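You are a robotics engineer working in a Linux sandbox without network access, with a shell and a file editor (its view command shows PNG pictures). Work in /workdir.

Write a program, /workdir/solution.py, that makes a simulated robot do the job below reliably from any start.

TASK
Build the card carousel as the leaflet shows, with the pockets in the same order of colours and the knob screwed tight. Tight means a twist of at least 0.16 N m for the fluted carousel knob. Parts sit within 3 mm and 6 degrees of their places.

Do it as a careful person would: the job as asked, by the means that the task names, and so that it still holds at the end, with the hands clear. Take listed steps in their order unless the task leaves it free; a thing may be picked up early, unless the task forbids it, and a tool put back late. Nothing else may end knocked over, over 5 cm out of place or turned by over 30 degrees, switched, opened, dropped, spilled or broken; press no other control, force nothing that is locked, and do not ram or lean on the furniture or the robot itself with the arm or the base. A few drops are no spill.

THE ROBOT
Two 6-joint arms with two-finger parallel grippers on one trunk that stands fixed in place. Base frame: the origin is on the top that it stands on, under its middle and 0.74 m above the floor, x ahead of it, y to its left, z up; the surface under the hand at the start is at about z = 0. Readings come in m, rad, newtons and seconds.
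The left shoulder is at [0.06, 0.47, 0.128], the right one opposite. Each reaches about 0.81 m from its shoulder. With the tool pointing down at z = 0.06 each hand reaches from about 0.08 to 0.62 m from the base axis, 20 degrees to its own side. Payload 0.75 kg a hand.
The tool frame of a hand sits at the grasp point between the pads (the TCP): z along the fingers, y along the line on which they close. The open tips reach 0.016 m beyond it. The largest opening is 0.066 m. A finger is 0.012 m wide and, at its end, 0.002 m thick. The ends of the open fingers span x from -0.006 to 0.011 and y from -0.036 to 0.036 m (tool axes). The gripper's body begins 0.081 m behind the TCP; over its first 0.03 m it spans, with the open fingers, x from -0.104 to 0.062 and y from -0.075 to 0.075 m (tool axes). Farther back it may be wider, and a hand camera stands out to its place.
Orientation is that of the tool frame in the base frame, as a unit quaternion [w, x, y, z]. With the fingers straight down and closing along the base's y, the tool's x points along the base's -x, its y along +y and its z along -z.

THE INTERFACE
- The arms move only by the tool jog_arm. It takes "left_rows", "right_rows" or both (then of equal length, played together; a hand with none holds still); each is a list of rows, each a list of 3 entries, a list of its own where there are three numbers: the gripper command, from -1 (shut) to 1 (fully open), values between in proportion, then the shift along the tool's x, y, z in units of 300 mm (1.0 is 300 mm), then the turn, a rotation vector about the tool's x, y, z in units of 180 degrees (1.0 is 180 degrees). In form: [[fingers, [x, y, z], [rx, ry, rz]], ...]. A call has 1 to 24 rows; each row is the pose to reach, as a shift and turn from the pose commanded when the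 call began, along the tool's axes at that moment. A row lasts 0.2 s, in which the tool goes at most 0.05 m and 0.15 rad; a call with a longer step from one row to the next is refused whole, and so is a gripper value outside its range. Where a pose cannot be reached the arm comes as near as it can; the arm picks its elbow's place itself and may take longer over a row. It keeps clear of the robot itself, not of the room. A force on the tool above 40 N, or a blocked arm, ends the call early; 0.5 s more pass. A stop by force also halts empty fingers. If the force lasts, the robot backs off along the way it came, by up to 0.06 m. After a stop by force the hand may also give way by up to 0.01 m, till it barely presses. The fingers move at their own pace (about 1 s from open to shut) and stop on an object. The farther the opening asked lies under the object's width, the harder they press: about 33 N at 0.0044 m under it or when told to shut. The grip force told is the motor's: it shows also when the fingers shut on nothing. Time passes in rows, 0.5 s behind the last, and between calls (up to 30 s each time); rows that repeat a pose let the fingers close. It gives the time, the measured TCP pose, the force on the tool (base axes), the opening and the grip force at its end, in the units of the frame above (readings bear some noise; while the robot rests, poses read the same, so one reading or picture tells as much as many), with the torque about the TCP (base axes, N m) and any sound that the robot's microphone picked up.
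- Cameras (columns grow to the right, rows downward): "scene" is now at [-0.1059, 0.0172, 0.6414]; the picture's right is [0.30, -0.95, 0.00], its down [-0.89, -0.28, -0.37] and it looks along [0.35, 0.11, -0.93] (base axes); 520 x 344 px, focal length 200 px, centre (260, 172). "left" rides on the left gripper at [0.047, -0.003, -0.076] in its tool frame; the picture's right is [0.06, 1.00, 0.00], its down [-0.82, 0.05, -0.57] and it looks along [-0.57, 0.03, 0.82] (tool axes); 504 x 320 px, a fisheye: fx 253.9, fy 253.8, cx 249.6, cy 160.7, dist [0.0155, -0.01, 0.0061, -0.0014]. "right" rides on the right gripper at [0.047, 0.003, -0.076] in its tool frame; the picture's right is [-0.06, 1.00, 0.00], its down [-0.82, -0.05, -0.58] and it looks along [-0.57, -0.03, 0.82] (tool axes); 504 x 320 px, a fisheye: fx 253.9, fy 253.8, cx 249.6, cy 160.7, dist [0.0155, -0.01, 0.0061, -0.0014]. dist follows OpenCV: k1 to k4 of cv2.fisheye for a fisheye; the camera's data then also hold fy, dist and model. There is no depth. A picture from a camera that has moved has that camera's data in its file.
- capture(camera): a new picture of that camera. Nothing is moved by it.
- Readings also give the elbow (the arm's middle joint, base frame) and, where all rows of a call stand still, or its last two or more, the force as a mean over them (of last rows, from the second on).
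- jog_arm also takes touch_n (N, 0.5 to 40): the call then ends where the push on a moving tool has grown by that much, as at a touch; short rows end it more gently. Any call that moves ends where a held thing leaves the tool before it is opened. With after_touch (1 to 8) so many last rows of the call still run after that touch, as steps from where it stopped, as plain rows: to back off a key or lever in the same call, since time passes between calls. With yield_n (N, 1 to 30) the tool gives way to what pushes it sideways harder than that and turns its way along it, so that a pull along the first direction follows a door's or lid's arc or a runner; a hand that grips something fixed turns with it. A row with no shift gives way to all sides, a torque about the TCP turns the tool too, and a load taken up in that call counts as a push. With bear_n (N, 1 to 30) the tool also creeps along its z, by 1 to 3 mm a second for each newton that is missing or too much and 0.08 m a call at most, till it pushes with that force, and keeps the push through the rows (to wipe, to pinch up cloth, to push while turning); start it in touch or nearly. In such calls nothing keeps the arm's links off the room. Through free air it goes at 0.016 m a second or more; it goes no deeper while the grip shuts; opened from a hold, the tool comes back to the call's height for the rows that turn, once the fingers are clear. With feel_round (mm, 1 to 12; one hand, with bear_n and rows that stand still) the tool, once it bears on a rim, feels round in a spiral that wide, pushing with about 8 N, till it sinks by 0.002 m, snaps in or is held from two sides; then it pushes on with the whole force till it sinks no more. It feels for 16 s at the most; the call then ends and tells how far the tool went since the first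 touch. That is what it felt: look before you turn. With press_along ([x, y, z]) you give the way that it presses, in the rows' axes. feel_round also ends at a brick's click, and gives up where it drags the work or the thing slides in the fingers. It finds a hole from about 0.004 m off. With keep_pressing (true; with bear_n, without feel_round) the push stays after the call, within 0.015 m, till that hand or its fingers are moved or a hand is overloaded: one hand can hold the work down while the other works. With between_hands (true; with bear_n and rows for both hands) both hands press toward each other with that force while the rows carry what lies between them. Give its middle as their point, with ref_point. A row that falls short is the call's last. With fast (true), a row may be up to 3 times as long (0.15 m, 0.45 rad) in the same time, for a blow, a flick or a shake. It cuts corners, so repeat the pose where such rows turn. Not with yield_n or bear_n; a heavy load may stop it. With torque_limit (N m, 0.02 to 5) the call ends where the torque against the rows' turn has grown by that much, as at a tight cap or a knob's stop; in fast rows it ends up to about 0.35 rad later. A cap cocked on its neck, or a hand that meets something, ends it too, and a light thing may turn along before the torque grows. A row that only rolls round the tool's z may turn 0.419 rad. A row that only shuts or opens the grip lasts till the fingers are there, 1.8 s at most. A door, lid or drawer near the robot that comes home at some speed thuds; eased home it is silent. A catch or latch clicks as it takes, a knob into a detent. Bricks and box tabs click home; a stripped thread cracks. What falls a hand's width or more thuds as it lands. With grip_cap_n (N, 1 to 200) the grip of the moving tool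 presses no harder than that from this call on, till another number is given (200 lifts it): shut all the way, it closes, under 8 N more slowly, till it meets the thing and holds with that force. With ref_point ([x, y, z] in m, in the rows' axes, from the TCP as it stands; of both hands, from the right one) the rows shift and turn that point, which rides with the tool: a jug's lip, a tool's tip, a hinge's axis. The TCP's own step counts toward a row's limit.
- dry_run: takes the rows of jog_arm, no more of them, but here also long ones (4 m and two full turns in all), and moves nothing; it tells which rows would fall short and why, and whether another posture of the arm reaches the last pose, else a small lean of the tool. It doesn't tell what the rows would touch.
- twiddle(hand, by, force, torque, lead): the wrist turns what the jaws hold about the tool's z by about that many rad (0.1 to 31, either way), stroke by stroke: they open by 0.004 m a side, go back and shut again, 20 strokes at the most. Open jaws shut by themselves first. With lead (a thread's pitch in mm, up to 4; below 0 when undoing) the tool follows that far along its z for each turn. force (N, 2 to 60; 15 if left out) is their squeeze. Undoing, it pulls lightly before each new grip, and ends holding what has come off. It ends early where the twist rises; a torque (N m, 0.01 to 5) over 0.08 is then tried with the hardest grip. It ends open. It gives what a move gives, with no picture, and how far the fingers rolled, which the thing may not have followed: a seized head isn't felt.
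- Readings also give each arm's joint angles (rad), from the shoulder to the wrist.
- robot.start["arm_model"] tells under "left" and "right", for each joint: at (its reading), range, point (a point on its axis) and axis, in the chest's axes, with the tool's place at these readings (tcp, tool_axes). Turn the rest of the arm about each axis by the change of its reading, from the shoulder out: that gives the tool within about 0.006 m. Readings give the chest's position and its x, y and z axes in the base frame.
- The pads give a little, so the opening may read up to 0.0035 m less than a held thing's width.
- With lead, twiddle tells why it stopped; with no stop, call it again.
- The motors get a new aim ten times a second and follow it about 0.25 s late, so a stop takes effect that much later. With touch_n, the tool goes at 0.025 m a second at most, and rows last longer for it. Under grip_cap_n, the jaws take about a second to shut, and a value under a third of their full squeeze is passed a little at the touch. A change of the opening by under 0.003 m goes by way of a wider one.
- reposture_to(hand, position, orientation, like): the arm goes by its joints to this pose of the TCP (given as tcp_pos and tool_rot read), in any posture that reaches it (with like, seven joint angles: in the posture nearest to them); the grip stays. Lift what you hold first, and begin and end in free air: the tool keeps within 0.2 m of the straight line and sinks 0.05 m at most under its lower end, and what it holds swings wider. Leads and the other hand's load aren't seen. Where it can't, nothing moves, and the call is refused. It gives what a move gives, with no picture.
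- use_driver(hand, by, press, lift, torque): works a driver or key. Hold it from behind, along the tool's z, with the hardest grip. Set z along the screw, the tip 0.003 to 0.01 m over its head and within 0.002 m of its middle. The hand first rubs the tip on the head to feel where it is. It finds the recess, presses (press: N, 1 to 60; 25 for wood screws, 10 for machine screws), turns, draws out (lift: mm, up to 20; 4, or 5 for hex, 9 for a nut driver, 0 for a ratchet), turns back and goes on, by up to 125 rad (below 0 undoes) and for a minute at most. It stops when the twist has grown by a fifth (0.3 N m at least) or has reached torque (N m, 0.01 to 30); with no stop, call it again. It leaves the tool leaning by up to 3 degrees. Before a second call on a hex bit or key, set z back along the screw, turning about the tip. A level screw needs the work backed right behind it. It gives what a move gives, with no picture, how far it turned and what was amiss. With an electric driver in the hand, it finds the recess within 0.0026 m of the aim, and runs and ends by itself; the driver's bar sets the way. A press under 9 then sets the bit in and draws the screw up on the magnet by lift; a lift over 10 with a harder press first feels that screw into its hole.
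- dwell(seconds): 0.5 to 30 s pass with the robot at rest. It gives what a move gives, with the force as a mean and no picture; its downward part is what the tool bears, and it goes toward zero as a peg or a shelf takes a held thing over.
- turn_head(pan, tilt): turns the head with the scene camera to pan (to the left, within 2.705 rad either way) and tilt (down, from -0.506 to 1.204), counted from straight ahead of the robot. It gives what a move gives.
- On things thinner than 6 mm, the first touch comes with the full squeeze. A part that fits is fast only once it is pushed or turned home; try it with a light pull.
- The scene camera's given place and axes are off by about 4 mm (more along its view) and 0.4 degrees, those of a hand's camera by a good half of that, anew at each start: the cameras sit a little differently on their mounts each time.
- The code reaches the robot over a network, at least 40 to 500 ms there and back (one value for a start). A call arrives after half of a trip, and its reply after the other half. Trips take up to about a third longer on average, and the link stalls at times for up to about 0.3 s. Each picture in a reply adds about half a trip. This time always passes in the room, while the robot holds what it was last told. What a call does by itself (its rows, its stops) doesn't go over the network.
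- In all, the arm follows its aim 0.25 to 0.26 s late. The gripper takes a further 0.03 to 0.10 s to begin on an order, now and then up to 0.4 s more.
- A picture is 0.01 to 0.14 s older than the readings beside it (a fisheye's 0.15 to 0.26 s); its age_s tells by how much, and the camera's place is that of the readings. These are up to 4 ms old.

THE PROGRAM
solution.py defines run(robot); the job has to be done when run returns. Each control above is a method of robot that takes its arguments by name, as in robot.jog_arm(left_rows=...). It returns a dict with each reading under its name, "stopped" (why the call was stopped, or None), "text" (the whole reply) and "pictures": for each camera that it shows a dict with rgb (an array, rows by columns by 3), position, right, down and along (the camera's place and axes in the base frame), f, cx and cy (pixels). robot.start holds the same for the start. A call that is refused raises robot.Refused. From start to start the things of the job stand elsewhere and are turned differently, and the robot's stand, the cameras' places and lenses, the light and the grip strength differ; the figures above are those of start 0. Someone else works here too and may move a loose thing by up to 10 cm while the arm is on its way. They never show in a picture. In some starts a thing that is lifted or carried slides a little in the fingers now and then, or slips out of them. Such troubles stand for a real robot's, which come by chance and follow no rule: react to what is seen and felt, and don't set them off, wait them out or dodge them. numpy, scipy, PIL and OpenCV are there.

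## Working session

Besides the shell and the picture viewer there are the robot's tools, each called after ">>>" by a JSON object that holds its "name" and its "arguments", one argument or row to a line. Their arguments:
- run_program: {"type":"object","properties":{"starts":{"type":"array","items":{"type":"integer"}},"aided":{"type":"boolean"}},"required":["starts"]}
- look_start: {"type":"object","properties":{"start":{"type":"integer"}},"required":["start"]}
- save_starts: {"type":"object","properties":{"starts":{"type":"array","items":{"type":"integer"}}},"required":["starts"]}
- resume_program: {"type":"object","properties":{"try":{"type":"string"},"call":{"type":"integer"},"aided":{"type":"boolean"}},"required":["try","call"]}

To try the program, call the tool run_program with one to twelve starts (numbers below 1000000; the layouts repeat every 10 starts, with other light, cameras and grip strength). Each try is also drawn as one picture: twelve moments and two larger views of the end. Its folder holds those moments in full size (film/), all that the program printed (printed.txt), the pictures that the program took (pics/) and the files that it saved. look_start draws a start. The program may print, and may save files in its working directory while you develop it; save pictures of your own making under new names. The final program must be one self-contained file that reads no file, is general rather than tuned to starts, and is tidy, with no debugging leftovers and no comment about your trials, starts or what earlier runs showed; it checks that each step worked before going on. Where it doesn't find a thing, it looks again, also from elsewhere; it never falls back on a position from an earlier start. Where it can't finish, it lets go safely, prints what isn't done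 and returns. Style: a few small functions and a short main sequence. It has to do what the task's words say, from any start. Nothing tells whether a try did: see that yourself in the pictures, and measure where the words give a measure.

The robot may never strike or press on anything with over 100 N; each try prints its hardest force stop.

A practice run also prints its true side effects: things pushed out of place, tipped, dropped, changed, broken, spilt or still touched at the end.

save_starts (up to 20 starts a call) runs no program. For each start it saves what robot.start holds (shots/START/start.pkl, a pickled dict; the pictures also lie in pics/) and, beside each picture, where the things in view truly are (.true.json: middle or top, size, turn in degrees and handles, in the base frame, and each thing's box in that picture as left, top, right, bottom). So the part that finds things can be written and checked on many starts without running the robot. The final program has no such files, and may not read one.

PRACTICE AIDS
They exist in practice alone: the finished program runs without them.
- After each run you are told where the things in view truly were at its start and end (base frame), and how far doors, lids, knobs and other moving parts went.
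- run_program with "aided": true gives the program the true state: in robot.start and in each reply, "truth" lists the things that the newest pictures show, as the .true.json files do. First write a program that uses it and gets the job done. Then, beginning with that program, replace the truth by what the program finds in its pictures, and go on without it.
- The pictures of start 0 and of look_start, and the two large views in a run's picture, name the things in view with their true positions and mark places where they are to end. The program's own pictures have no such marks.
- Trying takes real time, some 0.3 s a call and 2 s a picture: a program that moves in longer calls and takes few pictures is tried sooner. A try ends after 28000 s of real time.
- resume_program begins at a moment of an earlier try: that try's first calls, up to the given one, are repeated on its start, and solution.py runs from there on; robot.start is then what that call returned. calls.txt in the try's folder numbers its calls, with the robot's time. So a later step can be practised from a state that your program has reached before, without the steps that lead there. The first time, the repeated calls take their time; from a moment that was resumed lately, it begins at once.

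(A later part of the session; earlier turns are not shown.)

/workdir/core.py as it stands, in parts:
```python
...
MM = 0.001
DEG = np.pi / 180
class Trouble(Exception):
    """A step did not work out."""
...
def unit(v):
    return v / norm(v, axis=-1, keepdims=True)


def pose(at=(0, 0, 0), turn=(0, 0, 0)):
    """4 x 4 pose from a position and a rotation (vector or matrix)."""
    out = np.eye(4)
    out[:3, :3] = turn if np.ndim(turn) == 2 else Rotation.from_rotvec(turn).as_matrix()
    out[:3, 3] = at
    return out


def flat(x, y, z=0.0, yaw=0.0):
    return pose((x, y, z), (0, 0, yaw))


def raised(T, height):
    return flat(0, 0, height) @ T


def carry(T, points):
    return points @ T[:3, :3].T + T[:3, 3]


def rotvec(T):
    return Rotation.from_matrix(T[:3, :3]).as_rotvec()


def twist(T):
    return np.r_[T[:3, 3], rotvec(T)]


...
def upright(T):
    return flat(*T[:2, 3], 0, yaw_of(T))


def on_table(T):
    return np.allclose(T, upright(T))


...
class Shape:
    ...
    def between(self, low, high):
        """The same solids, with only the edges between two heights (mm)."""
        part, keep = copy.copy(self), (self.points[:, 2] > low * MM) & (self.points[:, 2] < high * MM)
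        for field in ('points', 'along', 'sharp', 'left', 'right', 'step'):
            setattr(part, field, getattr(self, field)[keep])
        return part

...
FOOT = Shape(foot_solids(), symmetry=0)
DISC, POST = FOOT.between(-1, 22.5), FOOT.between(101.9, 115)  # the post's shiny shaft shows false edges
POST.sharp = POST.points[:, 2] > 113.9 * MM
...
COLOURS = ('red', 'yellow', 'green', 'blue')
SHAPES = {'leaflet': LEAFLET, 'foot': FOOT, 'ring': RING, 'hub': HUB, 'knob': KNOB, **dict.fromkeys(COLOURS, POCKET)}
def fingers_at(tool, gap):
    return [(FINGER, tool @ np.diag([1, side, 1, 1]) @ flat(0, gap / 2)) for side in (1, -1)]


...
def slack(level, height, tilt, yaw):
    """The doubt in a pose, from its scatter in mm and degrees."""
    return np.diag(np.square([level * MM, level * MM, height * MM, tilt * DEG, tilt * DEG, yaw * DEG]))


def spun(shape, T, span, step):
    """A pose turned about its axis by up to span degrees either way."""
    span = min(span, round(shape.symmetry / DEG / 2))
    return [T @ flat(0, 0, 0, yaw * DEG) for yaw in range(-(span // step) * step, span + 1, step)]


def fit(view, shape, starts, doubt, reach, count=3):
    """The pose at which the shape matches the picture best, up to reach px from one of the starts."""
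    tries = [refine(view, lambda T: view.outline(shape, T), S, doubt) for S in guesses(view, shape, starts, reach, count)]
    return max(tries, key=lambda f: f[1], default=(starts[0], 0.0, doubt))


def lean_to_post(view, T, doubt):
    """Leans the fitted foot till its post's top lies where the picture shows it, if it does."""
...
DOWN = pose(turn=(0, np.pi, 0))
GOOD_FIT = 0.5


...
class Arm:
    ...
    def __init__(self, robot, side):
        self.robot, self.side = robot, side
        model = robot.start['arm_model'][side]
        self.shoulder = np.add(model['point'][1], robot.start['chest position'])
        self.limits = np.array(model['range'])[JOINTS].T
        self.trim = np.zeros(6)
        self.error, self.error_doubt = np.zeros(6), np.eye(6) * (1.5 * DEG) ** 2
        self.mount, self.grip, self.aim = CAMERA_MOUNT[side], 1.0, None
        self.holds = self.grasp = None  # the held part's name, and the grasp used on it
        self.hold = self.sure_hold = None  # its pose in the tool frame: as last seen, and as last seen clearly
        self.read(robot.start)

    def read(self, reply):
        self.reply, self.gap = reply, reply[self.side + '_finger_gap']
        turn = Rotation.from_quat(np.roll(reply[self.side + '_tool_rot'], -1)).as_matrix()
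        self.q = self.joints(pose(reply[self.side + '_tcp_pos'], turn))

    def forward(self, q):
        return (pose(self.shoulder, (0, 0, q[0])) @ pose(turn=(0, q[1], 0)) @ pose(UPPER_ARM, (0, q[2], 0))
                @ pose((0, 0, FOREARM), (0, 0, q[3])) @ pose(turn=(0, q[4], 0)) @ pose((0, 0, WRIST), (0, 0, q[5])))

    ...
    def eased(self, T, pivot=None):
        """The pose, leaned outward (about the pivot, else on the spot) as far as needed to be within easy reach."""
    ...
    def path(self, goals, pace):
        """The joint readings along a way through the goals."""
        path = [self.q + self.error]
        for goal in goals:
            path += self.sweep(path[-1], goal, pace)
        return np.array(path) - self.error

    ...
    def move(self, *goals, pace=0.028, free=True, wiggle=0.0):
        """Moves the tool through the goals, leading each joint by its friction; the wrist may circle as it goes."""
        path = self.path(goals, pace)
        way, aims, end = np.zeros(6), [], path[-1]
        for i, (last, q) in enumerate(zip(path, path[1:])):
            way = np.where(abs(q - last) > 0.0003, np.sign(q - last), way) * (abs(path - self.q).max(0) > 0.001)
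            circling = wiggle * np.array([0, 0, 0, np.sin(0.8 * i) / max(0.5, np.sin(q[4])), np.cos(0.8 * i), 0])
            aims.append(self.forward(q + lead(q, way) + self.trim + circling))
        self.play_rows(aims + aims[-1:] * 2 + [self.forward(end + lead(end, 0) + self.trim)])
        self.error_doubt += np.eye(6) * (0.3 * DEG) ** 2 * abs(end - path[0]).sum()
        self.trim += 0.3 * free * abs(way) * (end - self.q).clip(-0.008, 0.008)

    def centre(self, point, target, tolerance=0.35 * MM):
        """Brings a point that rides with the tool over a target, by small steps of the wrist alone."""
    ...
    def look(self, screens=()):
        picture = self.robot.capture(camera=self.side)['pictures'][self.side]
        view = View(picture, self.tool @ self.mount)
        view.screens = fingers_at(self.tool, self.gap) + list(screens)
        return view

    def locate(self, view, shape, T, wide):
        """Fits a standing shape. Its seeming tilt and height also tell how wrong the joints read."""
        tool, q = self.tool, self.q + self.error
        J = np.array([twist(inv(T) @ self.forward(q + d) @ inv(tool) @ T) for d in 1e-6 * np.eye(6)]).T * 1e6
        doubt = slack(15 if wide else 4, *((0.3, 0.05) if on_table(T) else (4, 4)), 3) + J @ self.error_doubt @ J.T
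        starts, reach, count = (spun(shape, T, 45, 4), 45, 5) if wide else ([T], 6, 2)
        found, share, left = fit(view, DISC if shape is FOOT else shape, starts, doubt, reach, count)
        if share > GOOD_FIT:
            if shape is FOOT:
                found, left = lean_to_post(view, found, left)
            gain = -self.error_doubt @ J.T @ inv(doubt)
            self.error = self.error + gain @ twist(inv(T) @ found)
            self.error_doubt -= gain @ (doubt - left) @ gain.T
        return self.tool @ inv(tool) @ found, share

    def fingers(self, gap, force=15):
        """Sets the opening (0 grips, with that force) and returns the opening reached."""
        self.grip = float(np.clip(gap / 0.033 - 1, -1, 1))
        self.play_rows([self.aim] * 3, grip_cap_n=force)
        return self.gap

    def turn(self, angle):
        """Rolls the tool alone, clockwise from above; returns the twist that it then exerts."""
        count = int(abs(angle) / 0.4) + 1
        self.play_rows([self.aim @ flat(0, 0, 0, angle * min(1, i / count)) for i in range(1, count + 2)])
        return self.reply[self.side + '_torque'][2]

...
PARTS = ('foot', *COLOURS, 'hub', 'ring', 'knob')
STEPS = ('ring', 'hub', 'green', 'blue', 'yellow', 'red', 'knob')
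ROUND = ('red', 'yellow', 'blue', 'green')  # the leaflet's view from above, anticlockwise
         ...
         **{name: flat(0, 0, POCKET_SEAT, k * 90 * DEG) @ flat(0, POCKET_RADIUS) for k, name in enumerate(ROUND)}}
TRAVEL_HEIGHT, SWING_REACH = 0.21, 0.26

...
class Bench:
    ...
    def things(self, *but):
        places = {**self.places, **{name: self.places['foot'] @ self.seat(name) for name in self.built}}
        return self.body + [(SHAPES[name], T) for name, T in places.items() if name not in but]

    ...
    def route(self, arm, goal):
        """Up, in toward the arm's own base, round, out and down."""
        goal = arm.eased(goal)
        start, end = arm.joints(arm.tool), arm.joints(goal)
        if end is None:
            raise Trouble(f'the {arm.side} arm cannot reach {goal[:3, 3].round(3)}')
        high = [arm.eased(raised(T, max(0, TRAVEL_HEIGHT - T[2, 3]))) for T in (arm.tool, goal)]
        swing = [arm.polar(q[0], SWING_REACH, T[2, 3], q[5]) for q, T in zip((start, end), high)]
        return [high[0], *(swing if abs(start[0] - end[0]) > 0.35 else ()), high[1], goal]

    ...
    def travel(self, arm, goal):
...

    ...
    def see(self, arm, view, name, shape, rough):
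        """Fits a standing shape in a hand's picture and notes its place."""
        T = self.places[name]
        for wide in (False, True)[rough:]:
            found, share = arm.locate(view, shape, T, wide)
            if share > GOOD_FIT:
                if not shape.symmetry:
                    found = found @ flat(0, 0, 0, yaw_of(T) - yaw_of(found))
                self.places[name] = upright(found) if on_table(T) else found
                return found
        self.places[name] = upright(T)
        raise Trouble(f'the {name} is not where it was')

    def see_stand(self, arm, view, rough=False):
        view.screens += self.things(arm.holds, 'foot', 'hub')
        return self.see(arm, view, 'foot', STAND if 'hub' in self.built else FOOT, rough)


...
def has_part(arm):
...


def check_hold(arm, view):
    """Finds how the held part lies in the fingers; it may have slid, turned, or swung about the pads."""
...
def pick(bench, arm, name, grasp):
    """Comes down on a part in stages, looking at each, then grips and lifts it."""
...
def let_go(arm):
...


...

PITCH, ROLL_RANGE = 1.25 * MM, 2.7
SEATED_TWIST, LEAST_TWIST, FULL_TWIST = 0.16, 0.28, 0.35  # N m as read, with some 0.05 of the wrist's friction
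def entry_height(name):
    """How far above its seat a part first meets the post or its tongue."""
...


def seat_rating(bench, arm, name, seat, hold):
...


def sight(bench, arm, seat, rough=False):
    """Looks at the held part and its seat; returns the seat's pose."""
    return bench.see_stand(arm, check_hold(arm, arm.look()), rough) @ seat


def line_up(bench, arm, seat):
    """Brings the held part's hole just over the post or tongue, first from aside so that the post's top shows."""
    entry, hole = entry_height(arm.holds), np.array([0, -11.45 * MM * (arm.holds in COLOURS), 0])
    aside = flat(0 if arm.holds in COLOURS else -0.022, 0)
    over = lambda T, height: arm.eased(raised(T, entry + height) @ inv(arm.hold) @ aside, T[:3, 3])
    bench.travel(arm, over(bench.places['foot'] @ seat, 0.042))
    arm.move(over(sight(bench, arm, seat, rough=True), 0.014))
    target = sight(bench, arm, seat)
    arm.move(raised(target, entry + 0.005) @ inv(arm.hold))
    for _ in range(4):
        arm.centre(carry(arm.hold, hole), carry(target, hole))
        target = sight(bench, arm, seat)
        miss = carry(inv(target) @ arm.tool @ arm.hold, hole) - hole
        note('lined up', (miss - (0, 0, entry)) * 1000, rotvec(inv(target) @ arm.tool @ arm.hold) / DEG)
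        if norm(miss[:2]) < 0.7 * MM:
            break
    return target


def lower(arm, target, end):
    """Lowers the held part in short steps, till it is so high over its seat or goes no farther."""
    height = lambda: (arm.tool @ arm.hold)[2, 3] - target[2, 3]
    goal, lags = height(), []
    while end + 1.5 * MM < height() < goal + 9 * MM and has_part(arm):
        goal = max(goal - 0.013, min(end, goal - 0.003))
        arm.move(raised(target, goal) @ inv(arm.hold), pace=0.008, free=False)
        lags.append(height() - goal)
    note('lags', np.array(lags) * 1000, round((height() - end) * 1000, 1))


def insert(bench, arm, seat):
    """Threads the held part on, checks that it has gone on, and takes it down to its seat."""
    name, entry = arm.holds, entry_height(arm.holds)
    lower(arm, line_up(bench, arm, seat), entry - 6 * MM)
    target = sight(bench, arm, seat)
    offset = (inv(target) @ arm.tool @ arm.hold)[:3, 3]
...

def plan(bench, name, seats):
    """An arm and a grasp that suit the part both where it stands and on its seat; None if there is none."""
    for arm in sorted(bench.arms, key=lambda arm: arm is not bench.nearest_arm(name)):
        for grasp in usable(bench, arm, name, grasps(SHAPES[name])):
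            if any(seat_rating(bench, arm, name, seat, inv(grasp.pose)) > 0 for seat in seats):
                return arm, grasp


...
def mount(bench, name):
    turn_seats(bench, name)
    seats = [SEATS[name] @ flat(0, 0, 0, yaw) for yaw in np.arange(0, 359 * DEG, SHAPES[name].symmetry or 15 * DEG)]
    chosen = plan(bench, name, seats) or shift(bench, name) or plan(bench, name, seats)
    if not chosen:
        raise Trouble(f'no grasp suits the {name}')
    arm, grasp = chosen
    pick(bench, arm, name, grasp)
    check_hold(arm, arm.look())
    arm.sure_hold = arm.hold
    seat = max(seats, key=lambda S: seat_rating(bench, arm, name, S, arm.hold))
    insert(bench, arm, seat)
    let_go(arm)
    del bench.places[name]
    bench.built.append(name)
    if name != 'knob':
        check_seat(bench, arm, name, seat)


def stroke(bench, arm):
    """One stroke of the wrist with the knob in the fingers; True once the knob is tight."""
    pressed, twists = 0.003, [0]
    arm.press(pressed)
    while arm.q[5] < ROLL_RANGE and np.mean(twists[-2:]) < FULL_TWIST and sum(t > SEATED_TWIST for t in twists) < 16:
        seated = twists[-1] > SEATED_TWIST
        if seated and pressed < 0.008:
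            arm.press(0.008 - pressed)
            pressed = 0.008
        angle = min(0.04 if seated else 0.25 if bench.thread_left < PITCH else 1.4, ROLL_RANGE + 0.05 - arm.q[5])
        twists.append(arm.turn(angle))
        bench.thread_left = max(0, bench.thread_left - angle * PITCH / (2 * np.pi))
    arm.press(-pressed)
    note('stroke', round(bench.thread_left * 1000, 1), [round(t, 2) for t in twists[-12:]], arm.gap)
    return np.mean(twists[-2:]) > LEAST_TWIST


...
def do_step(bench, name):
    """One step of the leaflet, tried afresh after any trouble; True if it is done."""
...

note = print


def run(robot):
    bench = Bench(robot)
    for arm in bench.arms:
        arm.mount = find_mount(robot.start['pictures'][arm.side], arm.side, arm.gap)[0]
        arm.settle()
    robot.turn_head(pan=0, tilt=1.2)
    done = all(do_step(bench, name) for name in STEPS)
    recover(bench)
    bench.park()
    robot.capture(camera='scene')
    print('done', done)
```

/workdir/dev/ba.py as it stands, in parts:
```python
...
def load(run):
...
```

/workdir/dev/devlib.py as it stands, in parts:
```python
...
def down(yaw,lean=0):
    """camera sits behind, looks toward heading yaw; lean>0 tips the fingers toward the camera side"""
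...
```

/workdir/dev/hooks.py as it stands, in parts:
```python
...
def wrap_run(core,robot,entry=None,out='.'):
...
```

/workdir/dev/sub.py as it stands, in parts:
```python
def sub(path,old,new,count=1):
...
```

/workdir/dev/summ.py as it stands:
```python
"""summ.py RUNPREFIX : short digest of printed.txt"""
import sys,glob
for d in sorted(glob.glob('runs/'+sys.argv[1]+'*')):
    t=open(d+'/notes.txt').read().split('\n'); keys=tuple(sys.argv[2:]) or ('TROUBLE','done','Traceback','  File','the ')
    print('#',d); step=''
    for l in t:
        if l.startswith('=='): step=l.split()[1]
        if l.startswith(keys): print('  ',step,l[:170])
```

```bash
cd /workdir; cp -r src tmp/src_026; cat dev/sub.py; cat > tmp/e1.py <<'E'
from sub import *
sub('a_geometry.py',"DISC, POST = FOOT.between(-1, 22.5), FOOT.between(101.9, 115)  # the post's shiny shaft shows false edges",
    "RIM, POST = FOOT.between(-1, 9.3), FOOT.between(101.9, 115)  # the foot is shiny: only these edges show reliably")
between('c_arm.py',"    def locate(self","    def fingers(self",'''    def locate(self, view, shape, T, wide):
        """Fits a standing shape; None if it isn't there. Its seeming tilt and height tell how wrong the joints read."""
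        tool, q = self.tool, self.q + self.error
        J = np.array([twist(inv(T) @ self.forward(q + d) @ inv(tool) @ T) for d in 1e-6 * np.eye(6)]).T * 1e6
        doubt = slack(15 if wide else 4, *((0.3, 0.05) if on_table(T) else (4, 4)), 3) + J @ self.error_doubt @ J.T
        starts, reach, count, least = (spun(shape, T, 45, 4), 45, 5, 0.4) if wide else ([T], 6, 2, 0.5)
        found, share, left = fit(view, RIM if shape is FOOT else shape, starts, doubt, reach, count)
        if share < least:
            return None
        if shape is FOOT and not self.holds:
            found, left = lean_to_post(view, found, left)
        gain = -self.error_doubt @ J.T @ inv(doubt)
        self.error = self.error + gain @ twist(inv(T) @ found)
        self.error_doubt = self.error_doubt - gain @ (doubt - left) @ gain.T
        return self.tool @ inv(tool) @ found

''')
sub('c_arm.py',"GOOD_FIT = 0.5\n","")
sub('c_arm.py',"self.error_doubt += np.eye(6)","self.error_doubt = self.error_doubt + np.eye(6)")
sub('c_arm.py',"        self.mount, self.grip, self.aim","        self.error_at_post = None  # the same two, as measured over the bare post\n        self.mount, self.grip, self.aim")
sub('d_bench.py','''            found, share = arm.locate(view, shape, T, wide)
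            if share > GOOD_FIT:
''','''            found = arm.locate(view, shape, T, wide)
            if found is not None:
''')
sub('d_bench.py',"self.things(arm.holds, 'foot', 'hub')","self.things(arm.holds, 'foot', 'hub' if 'hub' in self.built else None)")
sub('d_bench.py',"        high = [arm.eased(raised(T, max(0, TRAVEL_HEIGHT - T[2, 3]))) for T in (arm.tool, goal)]\n",
"""        outward = lambda out: unit(out) * max(0, LEAST_REACH - norm(out))
        high = [arm.eased(flat(*outward(T[:2, 3] - arm.shoulder[:2]), max(0, TRAVEL_HEIGHT - T[2, 3])) @ T)
                for T in (arm.tool, goal)]
""")
sub('d_bench.py',"TRAVEL_HEIGHT, SWING_REACH = 0.21, 0.26","TRAVEL_HEIGHT, LEAST_REACH, SWING_REACH = 0.21, 0.22, 0.26")
sub('d_bench.py','"""Up, in toward the arm\'s own base, round, out and down."""','"""Up and clear of the arm\'s own base, round it, out and down."""')
between('e_job.py',"def sight(","def plan(",'''def sight(bench, arm, seat, rough=False):
    """Looks at the held part, if any, and at the seat; returns the seat's pose."""
    view = arm.look()
    return bench.see_stand(arm, check_hold(arm, view) if arm.holds else view, rough) @ seat


def approach(bench, arm, name, seat, hold):
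    """Comes down over a seat. A held ring or hub hides the post, so the empty hand has been here before it."""
    over = lambda T, height: arm.eased(raised(T, entry_height(name) + height) @ inv(hold), T[:3, 3])
    bench.travel(arm, over(bench.places['foot'] @ seat, 0.042))
    if arm.holds in ON_POST:
        arm.error, arm.error_doubt = arm.error_at_post
    arm.move(over(sight(bench, arm, seat, rough=True), 0.014))
    target = sight(bench, arm, seat)
    arm.error_at_post = arm.error, arm.error_doubt
    return target


def line_up(bench, arm, seat):
    """Brings the held part's hole just over the post or tongue."""
    entry, hole = entry_height(arm.holds), np.array([0, -11.45 * MM * (arm.holds in COLOURS), 0])
    target = approach(bench, arm, arm.holds, seat, arm.hold)
    arm.move(raised(target, entry + 0.005) @ inv(arm.hold))
    for _ in range(4):
        arm.centre(carry(arm.hold, hole), carry(target, hole))
        target = sight(bench, arm, seat)
        miss = carry(inv(target) @ arm.tool @ arm.hold, hole) - hole
        note('lined up', (miss - (0, 0, entry)) * 1000, rotvec(inv(target) @ arm.tool @ arm.hold) / DEG)
        if norm(miss[:2]) < 0.7 * MM:
            break
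    return target


def lower(arm, target, end, seeking=False):
    """Lowers the held part in short steps, till it is so high over its seat or goes no farther."""
    height = lambda: (arm.tool @ arm.hold)[2, 3] - target[2, 3]
    goal, (pace, wiggle) = height(), (0.0006, 0.012) if seeking else (0.008, 0)
    while end + 1.5 * MM < height() < goal + 9 * MM and has_part(arm):
        goal = max(goal - 0.013, min(end, goal - 0.003))
        arm.move(raised(target, goal) @ inv(arm.hold), pace=pace, free=False, wiggle=wiggle)
        note('  lag', round((height() - goal) * 1000, 1))


def insert(bench, arm, seat):
    """Threads the held part on, checks that it has gone on, and takes it down to its seat."""
    name, entry = arm.holds, entry_height(arm.holds)
    bench.places[name] = line_up(bench, arm, seat)
    lower(arm, bench.places[name], entry - 6 * MM, seeking=name in ON_POST)
    target = sight(bench, arm, seat)
    offset = (inv(target) @ arm.tool @ arm.hold)[:3, 3]
    note('stage', (offset - (0, 0, entry)) * 1000)
    if offset[2] > entry - 2 * MM or norm(offset[:2]) > 3 * MM:
        raise Trouble(f'the {name} has not gone on')
    if name == 'knob':
        return arm.turn(min(2, ROLL_RANGE - arm.q[5]))
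    if name in ON_POST:  # past the shoulder under the thread
        lower(arm, target, entry - 0.02, seeking=True)
    lower(arm, target, 0)


def check_seat(bench, arm, name, seat):
    """Does the part sit in its place, now that the hand is off it? If not, it is a loose part again."""
    for _ in range(3):
        view = arm.look()
        place = bench.see_stand(arm, view) @ seat
        view.screens = fingers_at(arm.tool, arm.gap) + bench.things(name)
        starts = [raised(place, height) for height in np.arange(0, entry_height(name) + 0.003, 0.002)]
        found, share, _ = fit(view, SHAPES[name], starts, slack(1.5, 1.5, 2, 2), 2)
        note('left', round(share, 2), twist(inv(place) @ found) * 1000)
        if share > 0.45 and norm((found - place)[:3, 3]) < 3.5 * MM:
            return
        arm.move(arm.eased(raised(arm.tool, 0.025)))
    bench.places[name] = found if share > 0.45 else upright(place)
    raise Trouble(f'the {name} does not sit in its place')


''')
sub('e_job.py',"PITCH, ROLL_RANGE =","ON_POST = ('ring', 'hub')\nPITCH, ROLL_RANGE =")
between('e_job.py',"    arm, grasp = chosen\n","def stroke(",'''    arm, grasp = chosen
    best_seat = lambda hold: max(seats, key=lambda seat: seat_rating(bench, arm, name, seat, hold))
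    arm.fingers(grasp.opening)
    if name in ON_POST and on_table(bench.places[name]):
        approach(bench, arm, name, best_seat(inv(grasp.pose)), inv(grasp.pose))
    pick(bench, arm, name, grasp)
    check_hold(arm, arm.look())
    arm.sure_hold = arm.hold
    seat = best_seat(arm.hold)
    insert(bench, arm, seat)
    let_go(arm)
    if name != 'knob':
        check_seat(bench, arm, name, seat)
    del bench.places[name]
    bench.built.append(name)


''')
sub('c_arm.py',"self.error_at_post = None  #","self.error_at_post = self.error, self.error_doubt  #")
sub('d_bench.py',"STEPS = ('ring', 'hub', 'green', 'blue', 'yellow', 'red', 'knob')","STEPS = ('ring', 'hub', 'green', 'blue', 'yellow', 'red', 'knob')")
sub('e_job.py',"    done = all(do_step(bench, name) for name in STEPS)","    done = all(do_step(bench, name) for name in STEPS[:UPTO])")
sub('e_job.py',"note = print\n","note = print\nUPTO = 9\n")
E
PYTHONPATH=dev python tmp/e1.py && sh build.sh && python -c "import core" && cat > solution.py <<'E'
import sys; sys.path[:0]=['/workdir/dev','/workdir']
import core,hooks
core.UPTO=2
def run(robot): hooks.wrap_run(core,robot)
E
```

```text
def sub(path,old,new,count=1):
    path='/workdir/src/'+path; s=open(path).read(); assert old in s,(path,old); open(path,'w').write(s.replace(old,new,count))
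def between(path,a,b,new):
    path='/workdir/src/'+path; s=open(path).read(); i=s.index(a); j=s.index(b,i) if b else len(s); open(path,'w').write(s[:i]+new+s[j:])
```

>>> {"name": "run_program", "arguments": {
  "starts": [23,25,27,17,35,37,33,30,31,38,36,32],
  "aided": true
}}

```text
start 23: the program ran to its end; ended at 273 s after 140 calls; force stops 0; side effects: none; picture: runs/027_start23/film.png
truly, at the start (base frame, m): carousel foot middle [0.186, 0.058, 0.057], turned -10.0 degrees; white thrust ring middle [0.204, -0.337, 0.004], turned -40.0 degrees; grey carousel hub middle [0.064, 0.304, 0.035], turned -61.0 degrees; red card pocket middle [0.202, -0.136, 0.025], turned 105.0 degrees; yellow card pocket middle [0.191, 0.298, 0.025], turned -92.0 degrees; blue card pocket middle [0.348, 0.278, 0.025], turned -90.0 degrees; green card pocket middle [0.057, -0.328, 0.025], turned -167.0 degrees; fluted carousel knob middle [0.05, -0.117, 0.014], turned -1.0 degrees
truly, at the end (base frame, m): carousel foot middle [0.189, 0.019, 0.057], turned -9.0 degrees; white thrust ring middle [0.19, 0.019, 0.026], turned -10.0 degrees; grey carousel hub middle [0.189, 0.018, 0.066], turned -45.0 degrees; red card pocket middle [0.202, -0.136, 0.025], turned 105.0 degrees; yellow card pocket middle [0.191, 0.298, 0.025], turned -92.0 degrees; blue card pocket middle [0.348, 0.278, 0.025], turned -90.0 degrees; green card pocket middle [0.057, -0.328, 0.025], turned -167.0 degrees; fluted carousel knob middle [0.05, -0.117, 0.014], turned -1.0 degrees
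done True

start 25: the program ran to its end; ended at 346 s after 170 calls; force stops 0; side effects: none; picture: runs/027_start25/film.png
truly, at the start (base frame, m): carousel foot middle [0.21, 0.004, 0.057], turned -179.0 degrees; white thrust ring middle [0.242, -0.209, 0.004], turned 31.0 degrees; grey carousel hub middle [0.006, 0.154, 0.035], turned 143.0 degrees; red card pocket middle [0.098, -0.263, 0.025], turned -155.0 degrees; yellow card pocket middle [0.232, 0.374, 0.025], turned -24.0 degrees; blue card pocket middle [0.176, 0.174, 0.025], turned -107.0 degrees; green card pocket middle [0.155, -0.139, 0.025], turned 146.0 degrees; fluted carousel knob middle [0.036, -0.096, 0.014], turned -9.0 degrees
truly, at the end (base frame, m): carousel foot middle [0.21, 0.004, 0.057], turned -180.0 degrees; white thrust ring middle [0.21, 0.005, 0.026], turned 7.0 degrees; grey carousel hub middle [0.21, 0.004, 0.066], turned 138.0 degrees; red card pocket middle [0.098, -0.263, 0.025], turned -155.0 degrees; yellow card pocket middle [0.232, 0.374, 0.025], turned -24.0 degrees; blue card pocket middle [0.176, 0.174, 0.025], turned -107.0 degrees; green card pocket middle [0.155, -0.139, 0.025], turned 146.0 degrees; fluted carousel knob middle [0.036, -0.096, 0.014], turned -9.0 degrees; leaflet middle [0.429, -0.102, 0.133], turned -89.0 degrees
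TROUBLE 13 the foot is not where it was
done True

start 27: the program ran to its end; ended at 272 s after 148 calls; force stops 0; side effects: none; picture: runs/027_start27/film.png
truly, at the start (base frame, m): carousel foot middle [0.193, -0.016, 0.057], turned -26.0 degrees; white thrust ring middle [0.08, -0.296, 0.004], turned -155.0 degrees; grey carousel hub middle [0.072, 0.272, 0.035], turned 53.0 degrees; red card pocket middle [0.029, -0.132, 0.025], turned -29.0 degrees; yellow card pocket middle [0.261, 0.291, 0.025], turned -34.0 degrees; blue card pocket middle [0.267, 0.174, 0.025], turned -60.0 degrees; green card pocket middle [0.262, -0.344, 0.025], turned -168.0 degrees; fluted carousel knob middle [0.188, -0.204, 0.014], turned 7.0 degrees; leaflet middle [0.446, -0.046, 0.133], turned -95.0 degrees
truly, at the end (base frame, m): carousel foot middle [0.193, -0.016, 0.057], turned -26.0 degrees; white thrust ring middle [0.193, -0.017, 0.026], turned -156.0 degrees; grey carousel hub middle [0.193, -0.016, 0.066], turned 47.0 degrees; red card pocket middle [0.029, -0.132, 0.025], turned -29.0 degrees; yellow card pocket middle [0.261, 0.291, 0.025], turned -34.0 degrees; blue card pocket middle [0.267, 0.174, 0.025], turned -60.0 degrees; green card pocket middle [0.262, -0.344, 0.025], turned -168.0 degrees; fluted carousel knob middle [0.188, -0.204, 0.014], turned 7.0 degrees
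TROUBLE 79 the hub has slipped out
done True

start 17: the program ran to its end; ended at 211 s after 113 calls; force stops 0; side effects: none; picture: runs/027_start17/film.png
truly, at the start (base frame, m): carousel foot middle [0.193, -0.016, 0.057], turned -26.0 degrees; white thrust ring middle [0.08, -0.296, 0.004], turned -155.0 degrees; grey carousel hub middle [0.072, 0.272, 0.035], turned 53.0 degrees; red card pocket middle [0.029, -0.132, 0.025], turned -29.0 degrees; yellow card pocket middle [0.261, 0.291, 0.025], turned -34.0 degrees; blue card pocket middle [0.267, 0.174, 0.025], turned -60.0 degrees; green card pocket middle [0.263, -0.344, 0.025], turned -167.0 degrees; fluted carousel knob middle [0.188, -0.204, 0.014], turned 7.0 degrees; leaflet middle [0.446, -0.046, 0.133], turned -95.0 degrees
truly, at the end (base frame, m): carousel foot middle [0.193, -0.016, 0.057], turned -26.0 degrees; white thrust ring middle [0.193, -0.016, 0.026], turned -157.0 degrees; grey carousel hub middle [0.193, -0.016, 0.066], turned 47.0 degrees; red card pocket middle [0.029, -0.132, 0.025], turned -29.0 degrees; yellow card pocket middle [0.261, 0.291, 0.025], turned -34.0 degrees; blue card pocket middle [0.267, 0.174, 0.025], turned -60.0 degrees; green card pocket middle [0.263, -0.344, 0.025], turned -167.0 degrees; fluted carousel knob middle [0.188, -0.204, 0.014], turned 7.0 degrees
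done True

start 35: the program ran to its end; ended at 320 s after 124 calls; force stops 0; side effects: none; picture: runs/027_start35/film.png
truly, at the start (base frame, m): carousel foot middle [0.21, 0.004, 0.057], turned -179.0 degrees; white thrust ring middle [0.242, -0.209, 0.004], turned 31.0 degrees; grey carousel hub middle [0.006, 0.154, 0.035], turned 143.0 degrees; red card pocket middle [0.098, -0.263, 0.025], turned -155.0 degrees; yellow card pocket middle [0.232, 0.374, 0.025], turned -24.0 degrees; blue card pocket middle [0.176, 0.174, 0.025], turned -107.0 degrees; green card pocket middle [0.155, -0.139, 0.025], turned 146.0 degrees; fluted carousel knob middle [0.036, -0.096, 0.014], turned -9.0 degrees
truly, at the end (base frame, m): carousel foot middle [0.21, 0.004, 0.057], turned -179.0 degrees; white thrust ring middle [0.209, 0.004, 0.026], turned 9.0 degrees; grey carousel hub middle [0.21, 0.004, 0.066], turned -119.0 degrees; red card pocket middle [0.098, -0.263, 0.025], turned -155.0 degrees; yellow card pocket middle [0.232, 0.374, 0.025], turned -24.0 degrees; blue card pocket middle [0.176, 0.174, 0.025], turned -107.0 degrees; green card pocket middle [0.155, -0.139, 0.025], turned 146.0 degrees; fluted carousel knob middle [0.036, -0.096, 0.014], turned -9.0 degrees; leaflet middle [0.429, -0.102, 0.133], turned -89.0 degrees
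TROUBLE 117 the hub does not sit in its place
TROUBLE 120 the hub is not to be seen
TROUBLE 121 the hub is not to be seen
TROUBLE 122 the hub is not to be seen
TROUBLE 123 the hub is not to be seen
TROUBLE 124 the hub is not to be seen
done False

start 37: the program ran to its end; ended at 235 s after 110 calls; force stops 0; side effects: none; picture: runs/027_start37/film.png
truly, at the start (base frame, m): carousel foot middle [0.193, -0.016, 0.057], turned -26.0 degrees; white thrust ring middle [0.08, -0.296, 0.004], turned -155.0 degrees; grey carousel hub middle [0.072, 0.272, 0.035], turned 53.0 degrees; red card pocket middle [0.029, -0.132, 0.025], turned -29.0 degrees; yellow card pocket middle [0.261, 0.291, 0.025], turned -34.0 degrees; blue card pocket middle [0.267, 0.174, 0.025], turned -60.0 degrees; green card pocket middle [0.263, -0.344, 0.025], turned -167.0 degrees; fluted carousel knob middle [0.188, -0.204, 0.014], turned 7.0 degrees; leaflet middle [0.446, -0.046, 0.133], turned -95.0 degrees
truly, at the end (base frame, m): carousel foot middle [0.193, -0.016, 0.057], turned -26.0 degrees; white thrust ring middle [0.193, -0.017, 0.026], turned -156.0 degrees; grey carousel hub middle [0.193, -0.017, 0.066], turned 46.0 degrees; red card pocket middle [0.029, -0.132, 0.025], turned -29.0 degrees; yellow card pocket middle [0.261, 0.291, 0.025], turned -34.0 degrees; blue card pocket middle [0.267, 0.174, 0.025], turned -60.0 degrees; green card pocket middle [0.263, -0.344, 0.025], turned -167.0 degrees; fluted carousel knob middle [0.188, -0.204, 0.014], turned 7.0 degrees
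done True

start 33: the program ran to its end; ended at 326 s after 151 calls; force stops 0; side effects: none; picture: runs/027_start33/film.png
truly, at the start (base frame, m): carousel foot middle [0.186, 0.058, 0.057], turned -10.0 degrees; white thrust ring middle [0.204, -0.337, 0.004], turned -40.0 degrees; grey carousel hub middle [0.064, 0.304, 0.035], turned -61.0 degrees; red card pocket middle [0.202, -0.136, 0.025], turned 105.0 degrees; yellow card pocket middle [0.191, 0.298, 0.025], turned -92.0 degrees; blue card pocket middle [0.348, 0.278, 0.025], turned -90.0 degrees; green card pocket middle [0.057, -0.328, 0.025], turned -167.0 degrees; fluted carousel knob middle [0.05, -0.117, 0.014], turned -1.0 degrees
truly, at the end (base frame, m): carousel foot middle [0.189, 0.019, 0.057], turned -9.0 degrees; white thrust ring middle [0.189, 0.02, 0.026], turned -2.0 degrees; grey carousel hub middle [0.189, 0.019, 0.066], turned -64.0 degrees; red card pocket middle [0.202, -0.136, 0.025], turned 105.0 degrees; yellow card pocket middle [0.191, 0.298, 0.025], turned -92.0 degrees; blue card pocket middle [0.348, 0.278, 0.025], turned -90.0 degrees; green card pocket middle [0.057, -0.328, 0.025], turned -167.0 degrees; fluted carousel knob middle [0.05, -0.117, 0.014], turned -1.0 degrees
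TROUBLE 144 the hub does not sit in its place
TROUBLE 147 the hub is not to be seen
TROUBLE 148 the hub is not to be seen
TROUBLE 149 the hub is not to be seen
TROUBLE 150 the hub is not to be seen
TROUBLE 151 the hub is not to be seen
done False

start 30: the program ran to its end; ended at 411 s after 197 calls; force stops 0; side effects: none; picture: runs/027_start30/film.png
truly, at the start (base frame, m): carousel foot middle [0.239, -0.035, 0.057], turned -19.0 degrees; white thrust ring middle [0.168, -0.173, 0.004], turned 40.0 degrees; grey carousel hub middle [0.053, 0.266, 0.035], turned 79.0 degrees; red card pocket middle [0.066, -0.099, 0.025], turned 84.0 degrees; yellow card pocket middle [0.196, 0.356, 0.025], turned -125.0 degrees; blue card pocket middle [0.204, 0.102, 0.025], turned 163.0 degrees; green card pocket middle [0.17, -0.274, 0.025], turned 120.0 degrees; fluted carousel knob middle [0.048, -0.229, 0.014], turned 28.0 degrees; leaflet middle [0.46, 0.045, 0.133], turned -87.0 degrees
truly, at the end (base frame, m): carousel foot middle [0.196, -0.011, 0.057], turned -19.0 degrees; white thrust ring middle [0.195, -0.011, 0.026], turned 48.0 degrees; grey carousel hub middle [0.195, -0.012, 0.066], turned 47.0 degrees; red card pocket middle [0.066, -0.099, 0.025], turned 84.0 degrees; yellow card pocket middle [0.196, 0.356, 0.025], turned -125.0 degrees; blue card pocket middle [0.204, 0.102, 0.025], turned 163.0 degrees; green card pocket middle [0.17, -0.274, 0.025], turned 120.0 degrees; fluted carousel knob middle [0.048, -0.229, 0.014], turned 28.0 degrees
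done True

start 31: the program ran to its end; ended at 311 s after 164 calls; force stops 0; side effects: none; picture: runs/027_start31/film.png
truly, at the start (base frame, m): carousel foot middle [0.122, 0.093, 0.057], turned 92.0 degrees; white thrust ring middle [0.157, 0.222, 0.004], turned -164.0 degrees; grey carousel hub middle [0.214, -0.126, 0.035], turned 9.0 degrees; red card pocket middle [0.247, 0.214, 0.025], turned -101.0 degrees; yellow card pocket middle [0.242, -0.281, 0.025], turned 43.0 degrees; blue card pocket middle [0.06, -0.167, 0.025], turned 40.0 degrees; green card pocket middle [0.196, 0.341, 0.025], turned 169.0 degrees; fluted carousel knob middle [0.095, 0.223, 0.014], turned 138.0 degrees
truly, at the end (base frame, m): carousel foot middle [0.182, 0.018, 0.057], turned 91.0 degrees; white thrust ring middle [0.183, 0.018, 0.026], turned 172.0 degrees; grey carousel hub middle [0.183, 0.018, 0.066], turned 44.0 degrees; red card pocket middle [0.247, 0.214, 0.025], turned -101.0 degrees; yellow card pocket middle [0.242, -0.281, 0.025], turned 43.0 degrees; blue card pocket middle [0.06, -0.167, 0.025], turned 40.0 degrees; green card pocket middle [0.196, 0.341, 0.025], turned 169.0 degrees; fluted carousel knob middle [0.095, 0.223, 0.014], turned 138.0 degrees
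done True

start 38: the program ran to its end; ended at 0 s after 0 calls; force stops 0; side effects: none; picture: runs/027_start38/film.png
truly, at the start (base frame, m): carousel foot middle [0.15, -0.042, 0.057], turned 70.0 degrees; white thrust ring middle [-0.056, 0.24, 0.004], turned 49.0 degrees; grey carousel hub middle [0.216, -0.272, 0.035], turned -15.0 degrees; red card pocket middle [0.205, 0.177, 0.025], turned -170.0 degrees; yellow card pocket middle [0.076, -0.315, 0.025], turned -106.0 degrees; blue card pocket middle [-0.006, -0.24, 0.025], turned -80.0 degrees; green card pocket middle [0.278, 0.325, 0.025], turned 94.0 degrees; fluted carousel knob middle [0.011, 0.162, 0.014], turned -154.0 degrees
truly, at the end (base frame, m): carousel foot middle [0.15, -0.042, 0.057], turned 70.0 degrees; white thrust ring middle [-0.056, 0.24, 0.004], turned 49.0 degrees; grey carousel hub middle [0.216, -0.272, 0.035], turned -15.0 degrees; red card pocket middle [0.205, 0.177, 0.025], turned -170.0 degrees; yellow card pocket middle [0.076, -0.315, 0.025], turned -106.0 degrees; blue card pocket middle [-0.006, -0.24, 0.025], turned -80.0 degrees; green card pocket middle [0.278, 0.325, 0.025], turned 94.0 degrees; fluted carousel knob middle [0.011, 0.162, 0.014], turned -154.0 degrees
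Traceback (most recent call last):
  File "/workdir/dev/hooks.py", line 32, in wrap_run
    try: (entry or core.run)(robot)
         ~~~~~~~~~~~~~~~~~~~^^^^^^^
  File "/workdir/core.py", line 1107, in run
    arm.settle()
    ~~~~~~~~~~^^
  File "/workdir/core.py", line 511, in settle
    self.aim = self.forward(self.q + lead(self.q, 0) + self.trim)
                                     ~~~~^^^^^^^^^^^
  File "/workdir/core.py", line 450, in lead
    reach = 0.306 * np.sin(q[1] + 0.2) + FOREARM * np.sin(q[1] + q[2])
                           ~^^^
TypeError: 'NoneType' object is not subscriptable

start 36: the program ran to its end; ended at 260 s after 127 calls; force stops 0; side effects: none; picture: runs/027_start36/film.png
truly, at the start (base frame, m): carousel foot middle [0.129, 0.009, 0.057], turned -87.0 degrees; white thrust ring middle [-0.011, -0.168, 0.004], turned -157.0 degrees; grey carousel hub middle [0.032, 0.243, 0.035], turned 37.0 degrees; red card pocket middle [0.138, -0.152, 0.025], turned -77.0 degrees; yellow card pocket middle [0.315, 0.365, 0.025], turned 93.0 degrees; blue card pocket middle [0.203, 0.296, 0.025], turned 91.0 degrees; green card pocket middle [0.212, -0.28, 0.025], turned 149.0 degrees; fluted carousel knob middle [0.028, -0.26, 0.014], turned 39.0 degrees; leaflet middle [0.407, 0.011, 0.133], turned -83.0 degrees
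truly, at the end (base frame, m): carousel foot middle [0.178, 0.019, 0.057], turned -86.0 degrees; white thrust ring middle [0.178, 0.019, 0.026], turned -131.0 degrees; grey carousel hub middle [0.178, 0.018, 0.066], turned 40.0 degrees; red card pocket middle [0.138, -0.152, 0.025], turned -77.0 degrees; yellow card pocket middle [0.315, 0.365, 0.025], turned 93.0 degrees; blue card pocket middle [0.203, 0.296, 0.025], turned 91.0 degrees; green card pocket middle [0.212, -0.28, 0.025], turned 149.0 degrees; fluted carousel knob middle [0.028, -0.26, 0.014], turned 39.0 degrees
done True

start 32: the program ran to its end; ended at 466 s after 207 calls; force stops 0; side effects: none; picture: runs/027_start32/film.png
truly, at the start (base frame, m): carousel foot middle [0.164, -0.053, 0.057], turned -43.0 degrees; white thrust ring middle [0.29, -0.251, 0.004], turned -36.0 degrees; grey carousel hub middle [0.063, 0.257, 0.035], turned 176.0 degrees; red card pocket middle [0.078, -0.238, 0.025], turned 122.0 degrees; yellow card pocket middle [0.261, 0.379, 0.025], turned 161.0 degrees; blue card pocket middle [0.151, 0.124, 0.025], turned 130.0 degrees; green card pocket middle [0.134, -0.345, 0.025], turned -165.0 degrees; fluted carousel knob middle [-0.017, -0.253, 0.014], turned 155.0 degrees; leaflet middle [0.48, -0.005, 0.133], turned -99.0 degrees
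truly, at the end (base frame, m): carousel foot middle [0.177, -0.013, 0.057], turned -43.0 degrees; white thrust ring middle [0.178, -0.013, 0.026], turned -84.0 degrees; grey carousel hub middle [0.177, -0.013, 0.066], turned 142.0 degrees; red card pocket middle [0.078, -0.238, 0.025], turned 122.0 degrees; yellow card pocket middle [0.261, 0.379, 0.025], turned 161.0 degrees; blue card pocket middle [0.151, 0.124, 0.025], turned 130.0 degrees; green card pocket middle [0.134, -0.345, 0.025], turned -165.0 degrees; fluted carousel knob middle [-0.017, -0.253, 0.014], turned 155.0 degrees
TROUBLE 200 the hub does not sit in its place
TROUBLE 203 the hub is not to be seen
TROUBLE 204 the hub is not to be seen
TROUBLE 205 the hub is not to be seen
TROUBLE 206 the hub is not to be seen
TROUBLE 207 the hub is not to be seen
done False
```

```bash
cd /workdir; for s in 35 33 32 23; do echo "### $s"; awk '/^== hub/{p=1} /^== green/{p=0} p' runs/027_start$s/notes.txt | grep -v "^carousel\|not to be" | cut -c1-120; done; python dev/summ.py 027 stage | tr '\n' ' ' | sed 's/# /\n/g'; echo; python - <<'E'
import pickle
L=pickle.load(open('runs/027_start38/log.pkl','rb')); r=L[0][2]
for k in r:
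    if k.startswith(('left_','right_')) and ('tcp' in k or 'joint' in k or 'rot' in k): print(k,r[k])
print(r['arm_model']['left']['range'])
E
```

```text
### 35
== hub 52
post 0.72 [72. 45. 47. 59.] [-0.1 -1.7 -0.2] 1.8
post 0.81 [64. 76. 45. 81.] [-0.2 -0.1 -0.2] 1.0
gap 0.0232 [ 0.   0.5 -0.9  5.1  3.4  0.8]
  hold 0.83 [ 0.3  0.1  0.9 -0.2 -0.2 -0.1]
  hold 0.82 [ 0.3 -0.   3.2 -0.3 -0.1 -4.5]
  hold 0.81 [ 0.3  0.   3.  -0.1 -0.2 -4.6]
  hold 0.81 [ 0.3  0.1  3.  -0.1 -0.2 -4.7]
lined up [0.9 1.  5.7] [ 0.1 -0.4 -0.1]
  hold 0.82 [ 0.3  0.1  2.9 -0.1 -0.2 -4.6]
lined up [-0.4 -0.1  6.2] [-0.1  0.1 -0.1]
  lag 1.7
  lag 2.0
  hold 0.79 [ 0.8  0.2  3.1  0.1 -0.6 -9.3]
stage [ 0.  -0.1 -7.1]
  lag 1.4
  lag -0.2
  lag 0.2
  lag 1.8
  lag 1.3
  lag 1.6
  lag 4.6
  lag 7.4
post 0.74 [74. 50. 47. 41.] [-0.  -0.3 -0.1] 0.7
left 0.32 [ 0.2 -0.2  2.  -2.8 -2.2  7.5]
post 0.73 [73. 51. 47. 59.] [ 0.1 -0.   0. ] 0.1
left 0.29 [-0.2  0.   0.7 -5.8  3.2 13.1]
post 0.83 [83. 76. 69. 64.] [-0.1 -0.  -0. ] 0.5
left 0.33 [ 0.2 -0.9  1.6 -8.8 -2.2  4.4]
TROUBLE 117 the hub does not sit in its place
done False
### 33
== hub 74
post 0.75 [73. 56. 49. 75.] [-0.2  0.  -0. ] 0.1
post 0.71 [66. 71. 68. 42.] [ 0.  -0.1 -0. ] 0.3
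gap 0.0235 [-0.3  0.2 -0.2  0.9  3.2 -0.8]
  hold 0.73 [ 1.5  1.7  0.   2.  -1.8  0.2]
  hold 0.59 [ 2.8  3.1  0.7  3.5 -3.2  0.5]
  hold 0.8 [ 3.3  3.8 -0.1  4.5 -4.1  0.4]
  hold 0.8 [ 3.4  3.8 -0.1  4.5 -4.1  0.4]
lined up [ 0.6 -1.4  3.9] [-0.1 -0.2  0.2]
  hold 0.78 [ 3.4  3.7 -0.   4.4 -4.2  0.4]
lined up [-1.6 -0.4  4.6] [0.1 0.4 0.2]
  hold 0.76 [ 3.4  3.7 -0.1  4.4 -4.2  0.4]
lined up [ 0.3 -0.1  5.7] [0.2 0.1 0.2]
  lag -0.4
  hold 0.77 [ 3.7  3.8  1.1  4.4 -4.5  3. ]
stage [-0.3  1.6 -7.6]
  lag 3.2
  lag -1.4
  lag -0.1
  lag -1.1
  lag -1.8
  lag -2.3
  lag 2.0
  lag 4.9
  lag 7.8
  lag 10.7
post 0.48 [44. 48. 46. 39.] [-0.  -0.2  0.1] 0.4
left 0.22 [-0.7 -0.4 70.  -4.9 -1.5 -0.3]
post 0.65 [65. 47. 52. 54.] [ 0.1  0.  -0. ] 0.4
left 0.24 [-1.7 -0.3 38.1  1.5 11.5  4.2]
post 0.75 [62. 62. 75. 64.] [-0.  -0.1  0. ] 0.2
left 0.27 [  0.1  -2.2  57.7 -17.8  -7.2  -6.3]
TROUBLE 144 the hub does not sit in its place
done False
### 32
== hub 145
post 0.68 [64. 68. 42. 36.] [1.1 2.4 0.4] 6.2
post 0.78 [71. 77. 78. 77.] [-0.   0.2  0.1] 0.9
gap 0.0234 [ 0.4  0.4 -0.   2.1 -1.2 -0.8]
  hold 0.75 [ 0.2 -0.3  0.2 -0.  -0.   0.1]
  hold 0.73 [ 0.2 -0.3  0.1  0.1 -0.   0.1]
  hold 0.75 [ 0.3 -0.2  0.1  0.1 -0.   0. ]
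  hold 0.75 [ 0.2 -0.2 -0.   0.2  0.   0.1]
lined up [0.1 0.7 4.6] [ 0.  0. -0.]
  hold 0.76 [ 0.2 -0.2  0.1  0.1 -0.   0. ]
lined up [-0.5 -0.5  4.8] [-0.1  0.2  0.2]
  hold 0.74 [ 0.3 -0.2  0.   0.1 -0.   0. ]
lined up [ 0.2 -0.5  5. ] [-0.3  0.1  0.2]
  lag 7.1
  lag -1.7
  hold 0.72 [ 0.   0.3 -0.5  0.6  0.2 -0.8]
stage [ -0.1   1.2 -10.4]
  lag 8.9
  lag -0.6
  lag -1.0
  lag -0.5
  lag 0.6
  lag -0.9
  lag -0.2
post 0.73 [73. 53. 58. 45.] [-0.  -0.   0.1] 0.0
left 0.29 [ 0.   1.   2.3  2.4 -6.7  9.1]
post 0.74 [74. 65. 50. 72.] [-0. -0.  0.] 0.1
left 0.23 [ 2.  -0.3 13.3  3.4 -4.3  9.4]
post 0.73 [73. 69. 69. 61.] [-0.1 -0.  -0. ] 0.2
left 0.34 [ 0.4  0.2  0.8 -1.9 -2.1 29.3]
TROUBLE 200 the hub does not sit in its place
done False
### 23
== hub 87
post 0.67 [67. 19. 64. 49.] [ 0.   0.1 -0. ] 0.0
post 0.74 [71. 74. 71. 71.] [-0.1 -0.  -0.1] 0.4
gap 0.0231 [ 0.8  0.2 -0.2 -1.5 -2.5  3.2]
  hold 0.61 [ 0.5  0.6  0.4  1.4 -1.1 -0.2]
  hold 0.46 [ 2.5  2.8  0.5  3.5 -3.2 -0.1]
  hold 0.68 [ 2.9  3.4  0.3  4.6 -3.9  0.1]
  hold 0.67 [ 2.9  3.2  0.5  4.5 -3.9  0. ]
lined up [0.2 0.1 4.2] [ 0.3 -0.2  0.1]
  lag 1.6
  lag -0.5
  hold 0.68 [ 3.6  3.7  0.3  5.1 -4.8 -0.1]
stage [-1.6 -0.9 -9.4]
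  lag -2.0
  lag -2.0
  lag -0.1
  lag 0.5
  lag 0.5
  lag 2.5
  lag 5.6
  lag 8.5
  lag 10.6
post 0.63 [63. 41. 36. 42.] [-0.  -0.2  0.1] 0.4
left 0.67 [ 0.2  0.3  2.6  1.2 -0.3 -3.1]
done True

runs/027_start17    ring stage [ -0.8  -1.4 -10.8]    hub stage [-0.8  0.2 -5.7] 
runs/027_start23    ring stage [ 0.5 -1.5 -5.9]    hub stage [-1.6 -0.9 -9.4] 
runs/027_start25    ring stage [ 0.8 -0.4 -6.2]    hub stage [-0.4 -0.2 -9.9] 
runs/027_start27    ring stage [  0.7  -2.  -10.3]    hub stage [ 1.5 -0.1 -7.5] 
runs/027_start30    ring stage [ -0.    0.3 -10.8]    hub stage [-0.6 -1.8 -5.8] 
runs/027_start31    ring stage [-0.1  0.2 -6.9]    hub stage [  1.2   1.  -10.3] 
runs/027_start32    ring stage [-0.7  0.5 -4.8]    hub stage [ -0.1   1.2 -10.4] 
runs/027_start33    ring stage [-0.6  0.7 -7.9]    hub stage [-0.3  1.6 -7.6] 
runs/027_start35    ring stage [ 1.2 -1.8 -8.1]    hub stage [ 0.  -0.1 -7.1] 
runs/027_start36    ring stage [ 1.   0.1 -8.7]    hub stage [ 0.6  1.5 -9.5] 
runs/027_start37    ring stage [ -0.1  -0.1 -10.4]    hub stage [-1.7 -0.9 -6.8] 
runs/027_start38 
left_tcp_pos [0.2896, 0.0246, 0.2628]
left_tool_rot [-0.002, 0.0, 1.0, 0.006]
left_joint angles [1.094, 0.728, 0.0, 0.319, 0.0, 2.108, 1.094]
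right_tcp_pos [0.3959, -0.4693, 0.2597]
right_tool_rot [-0.004, 0.001, 1.0, -0.001]
right_joint angles [0.002, -0.066, 0.0, 1.545, -0.002, 1.674, 0.002]
[[-3.05433, 3.05433], [-1.81514, 1.22173], [0.0, 0.0], [0.03491, 3.10669], [-3.05433, 3.05433], [-1.8326, 2.19911], [-3.05433, 3.05433]]
```

```bash
cd /workdir; python - <<'E'
import pickle,glob,numpy as np
R=[]
for s in range(40):
    r=pickle.load(open(f'shots/{s}/start.pkl','rb'))
    for side in('left','right'): R.append([s,*r[side+'_tcp_pos'],*r[side+'_joint angles']])
R=np.array(R); np.set_printoptions(precision=2,suppress=True,linewidth=200)
print(R.min(0),R.max(0),sep='\n'); print(R[np.argsort(R[:,7])[:8]])
E
```

```text
[ 0.    0.27 -0.47  0.26 -0.01 -0.36  0.    0.32 -0.    1.67 -0.01]
[39.    0.4   0.47  0.35  1.09  0.73  0.    1.81  0.    2.11  1.09]
[[38.    0.29  0.02  0.26  1.09  0.73  0.    0.32  0.    2.11  1.09]
 [10.    0.29 -0.04  0.26  1.09  0.59  0.    0.57  0.    1.99  1.08]
 [30.    0.29 -0.04  0.26  1.09  0.58  0.    0.59  0.    1.98  1.08]
 [31.    0.34 -0.08  0.26  0.94  0.55  0.    0.65  0.    1.96  0.94]
 [32.    0.35 -0.08  0.26  0.94  0.55  0.    0.65  0.    1.96  0.94]
 [22.    0.29 -0.04  0.26  1.08  0.54  0.    0.66  0.    1.96  1.08]
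 [ 7.    0.28 -0.07  0.29  1.07  0.47  0.    0.68  0.    2.01  1.06]
 [27.    0.34 -0.08  0.26  0.94  0.53  0.    0.68  0.    1.95  0.93]]
```

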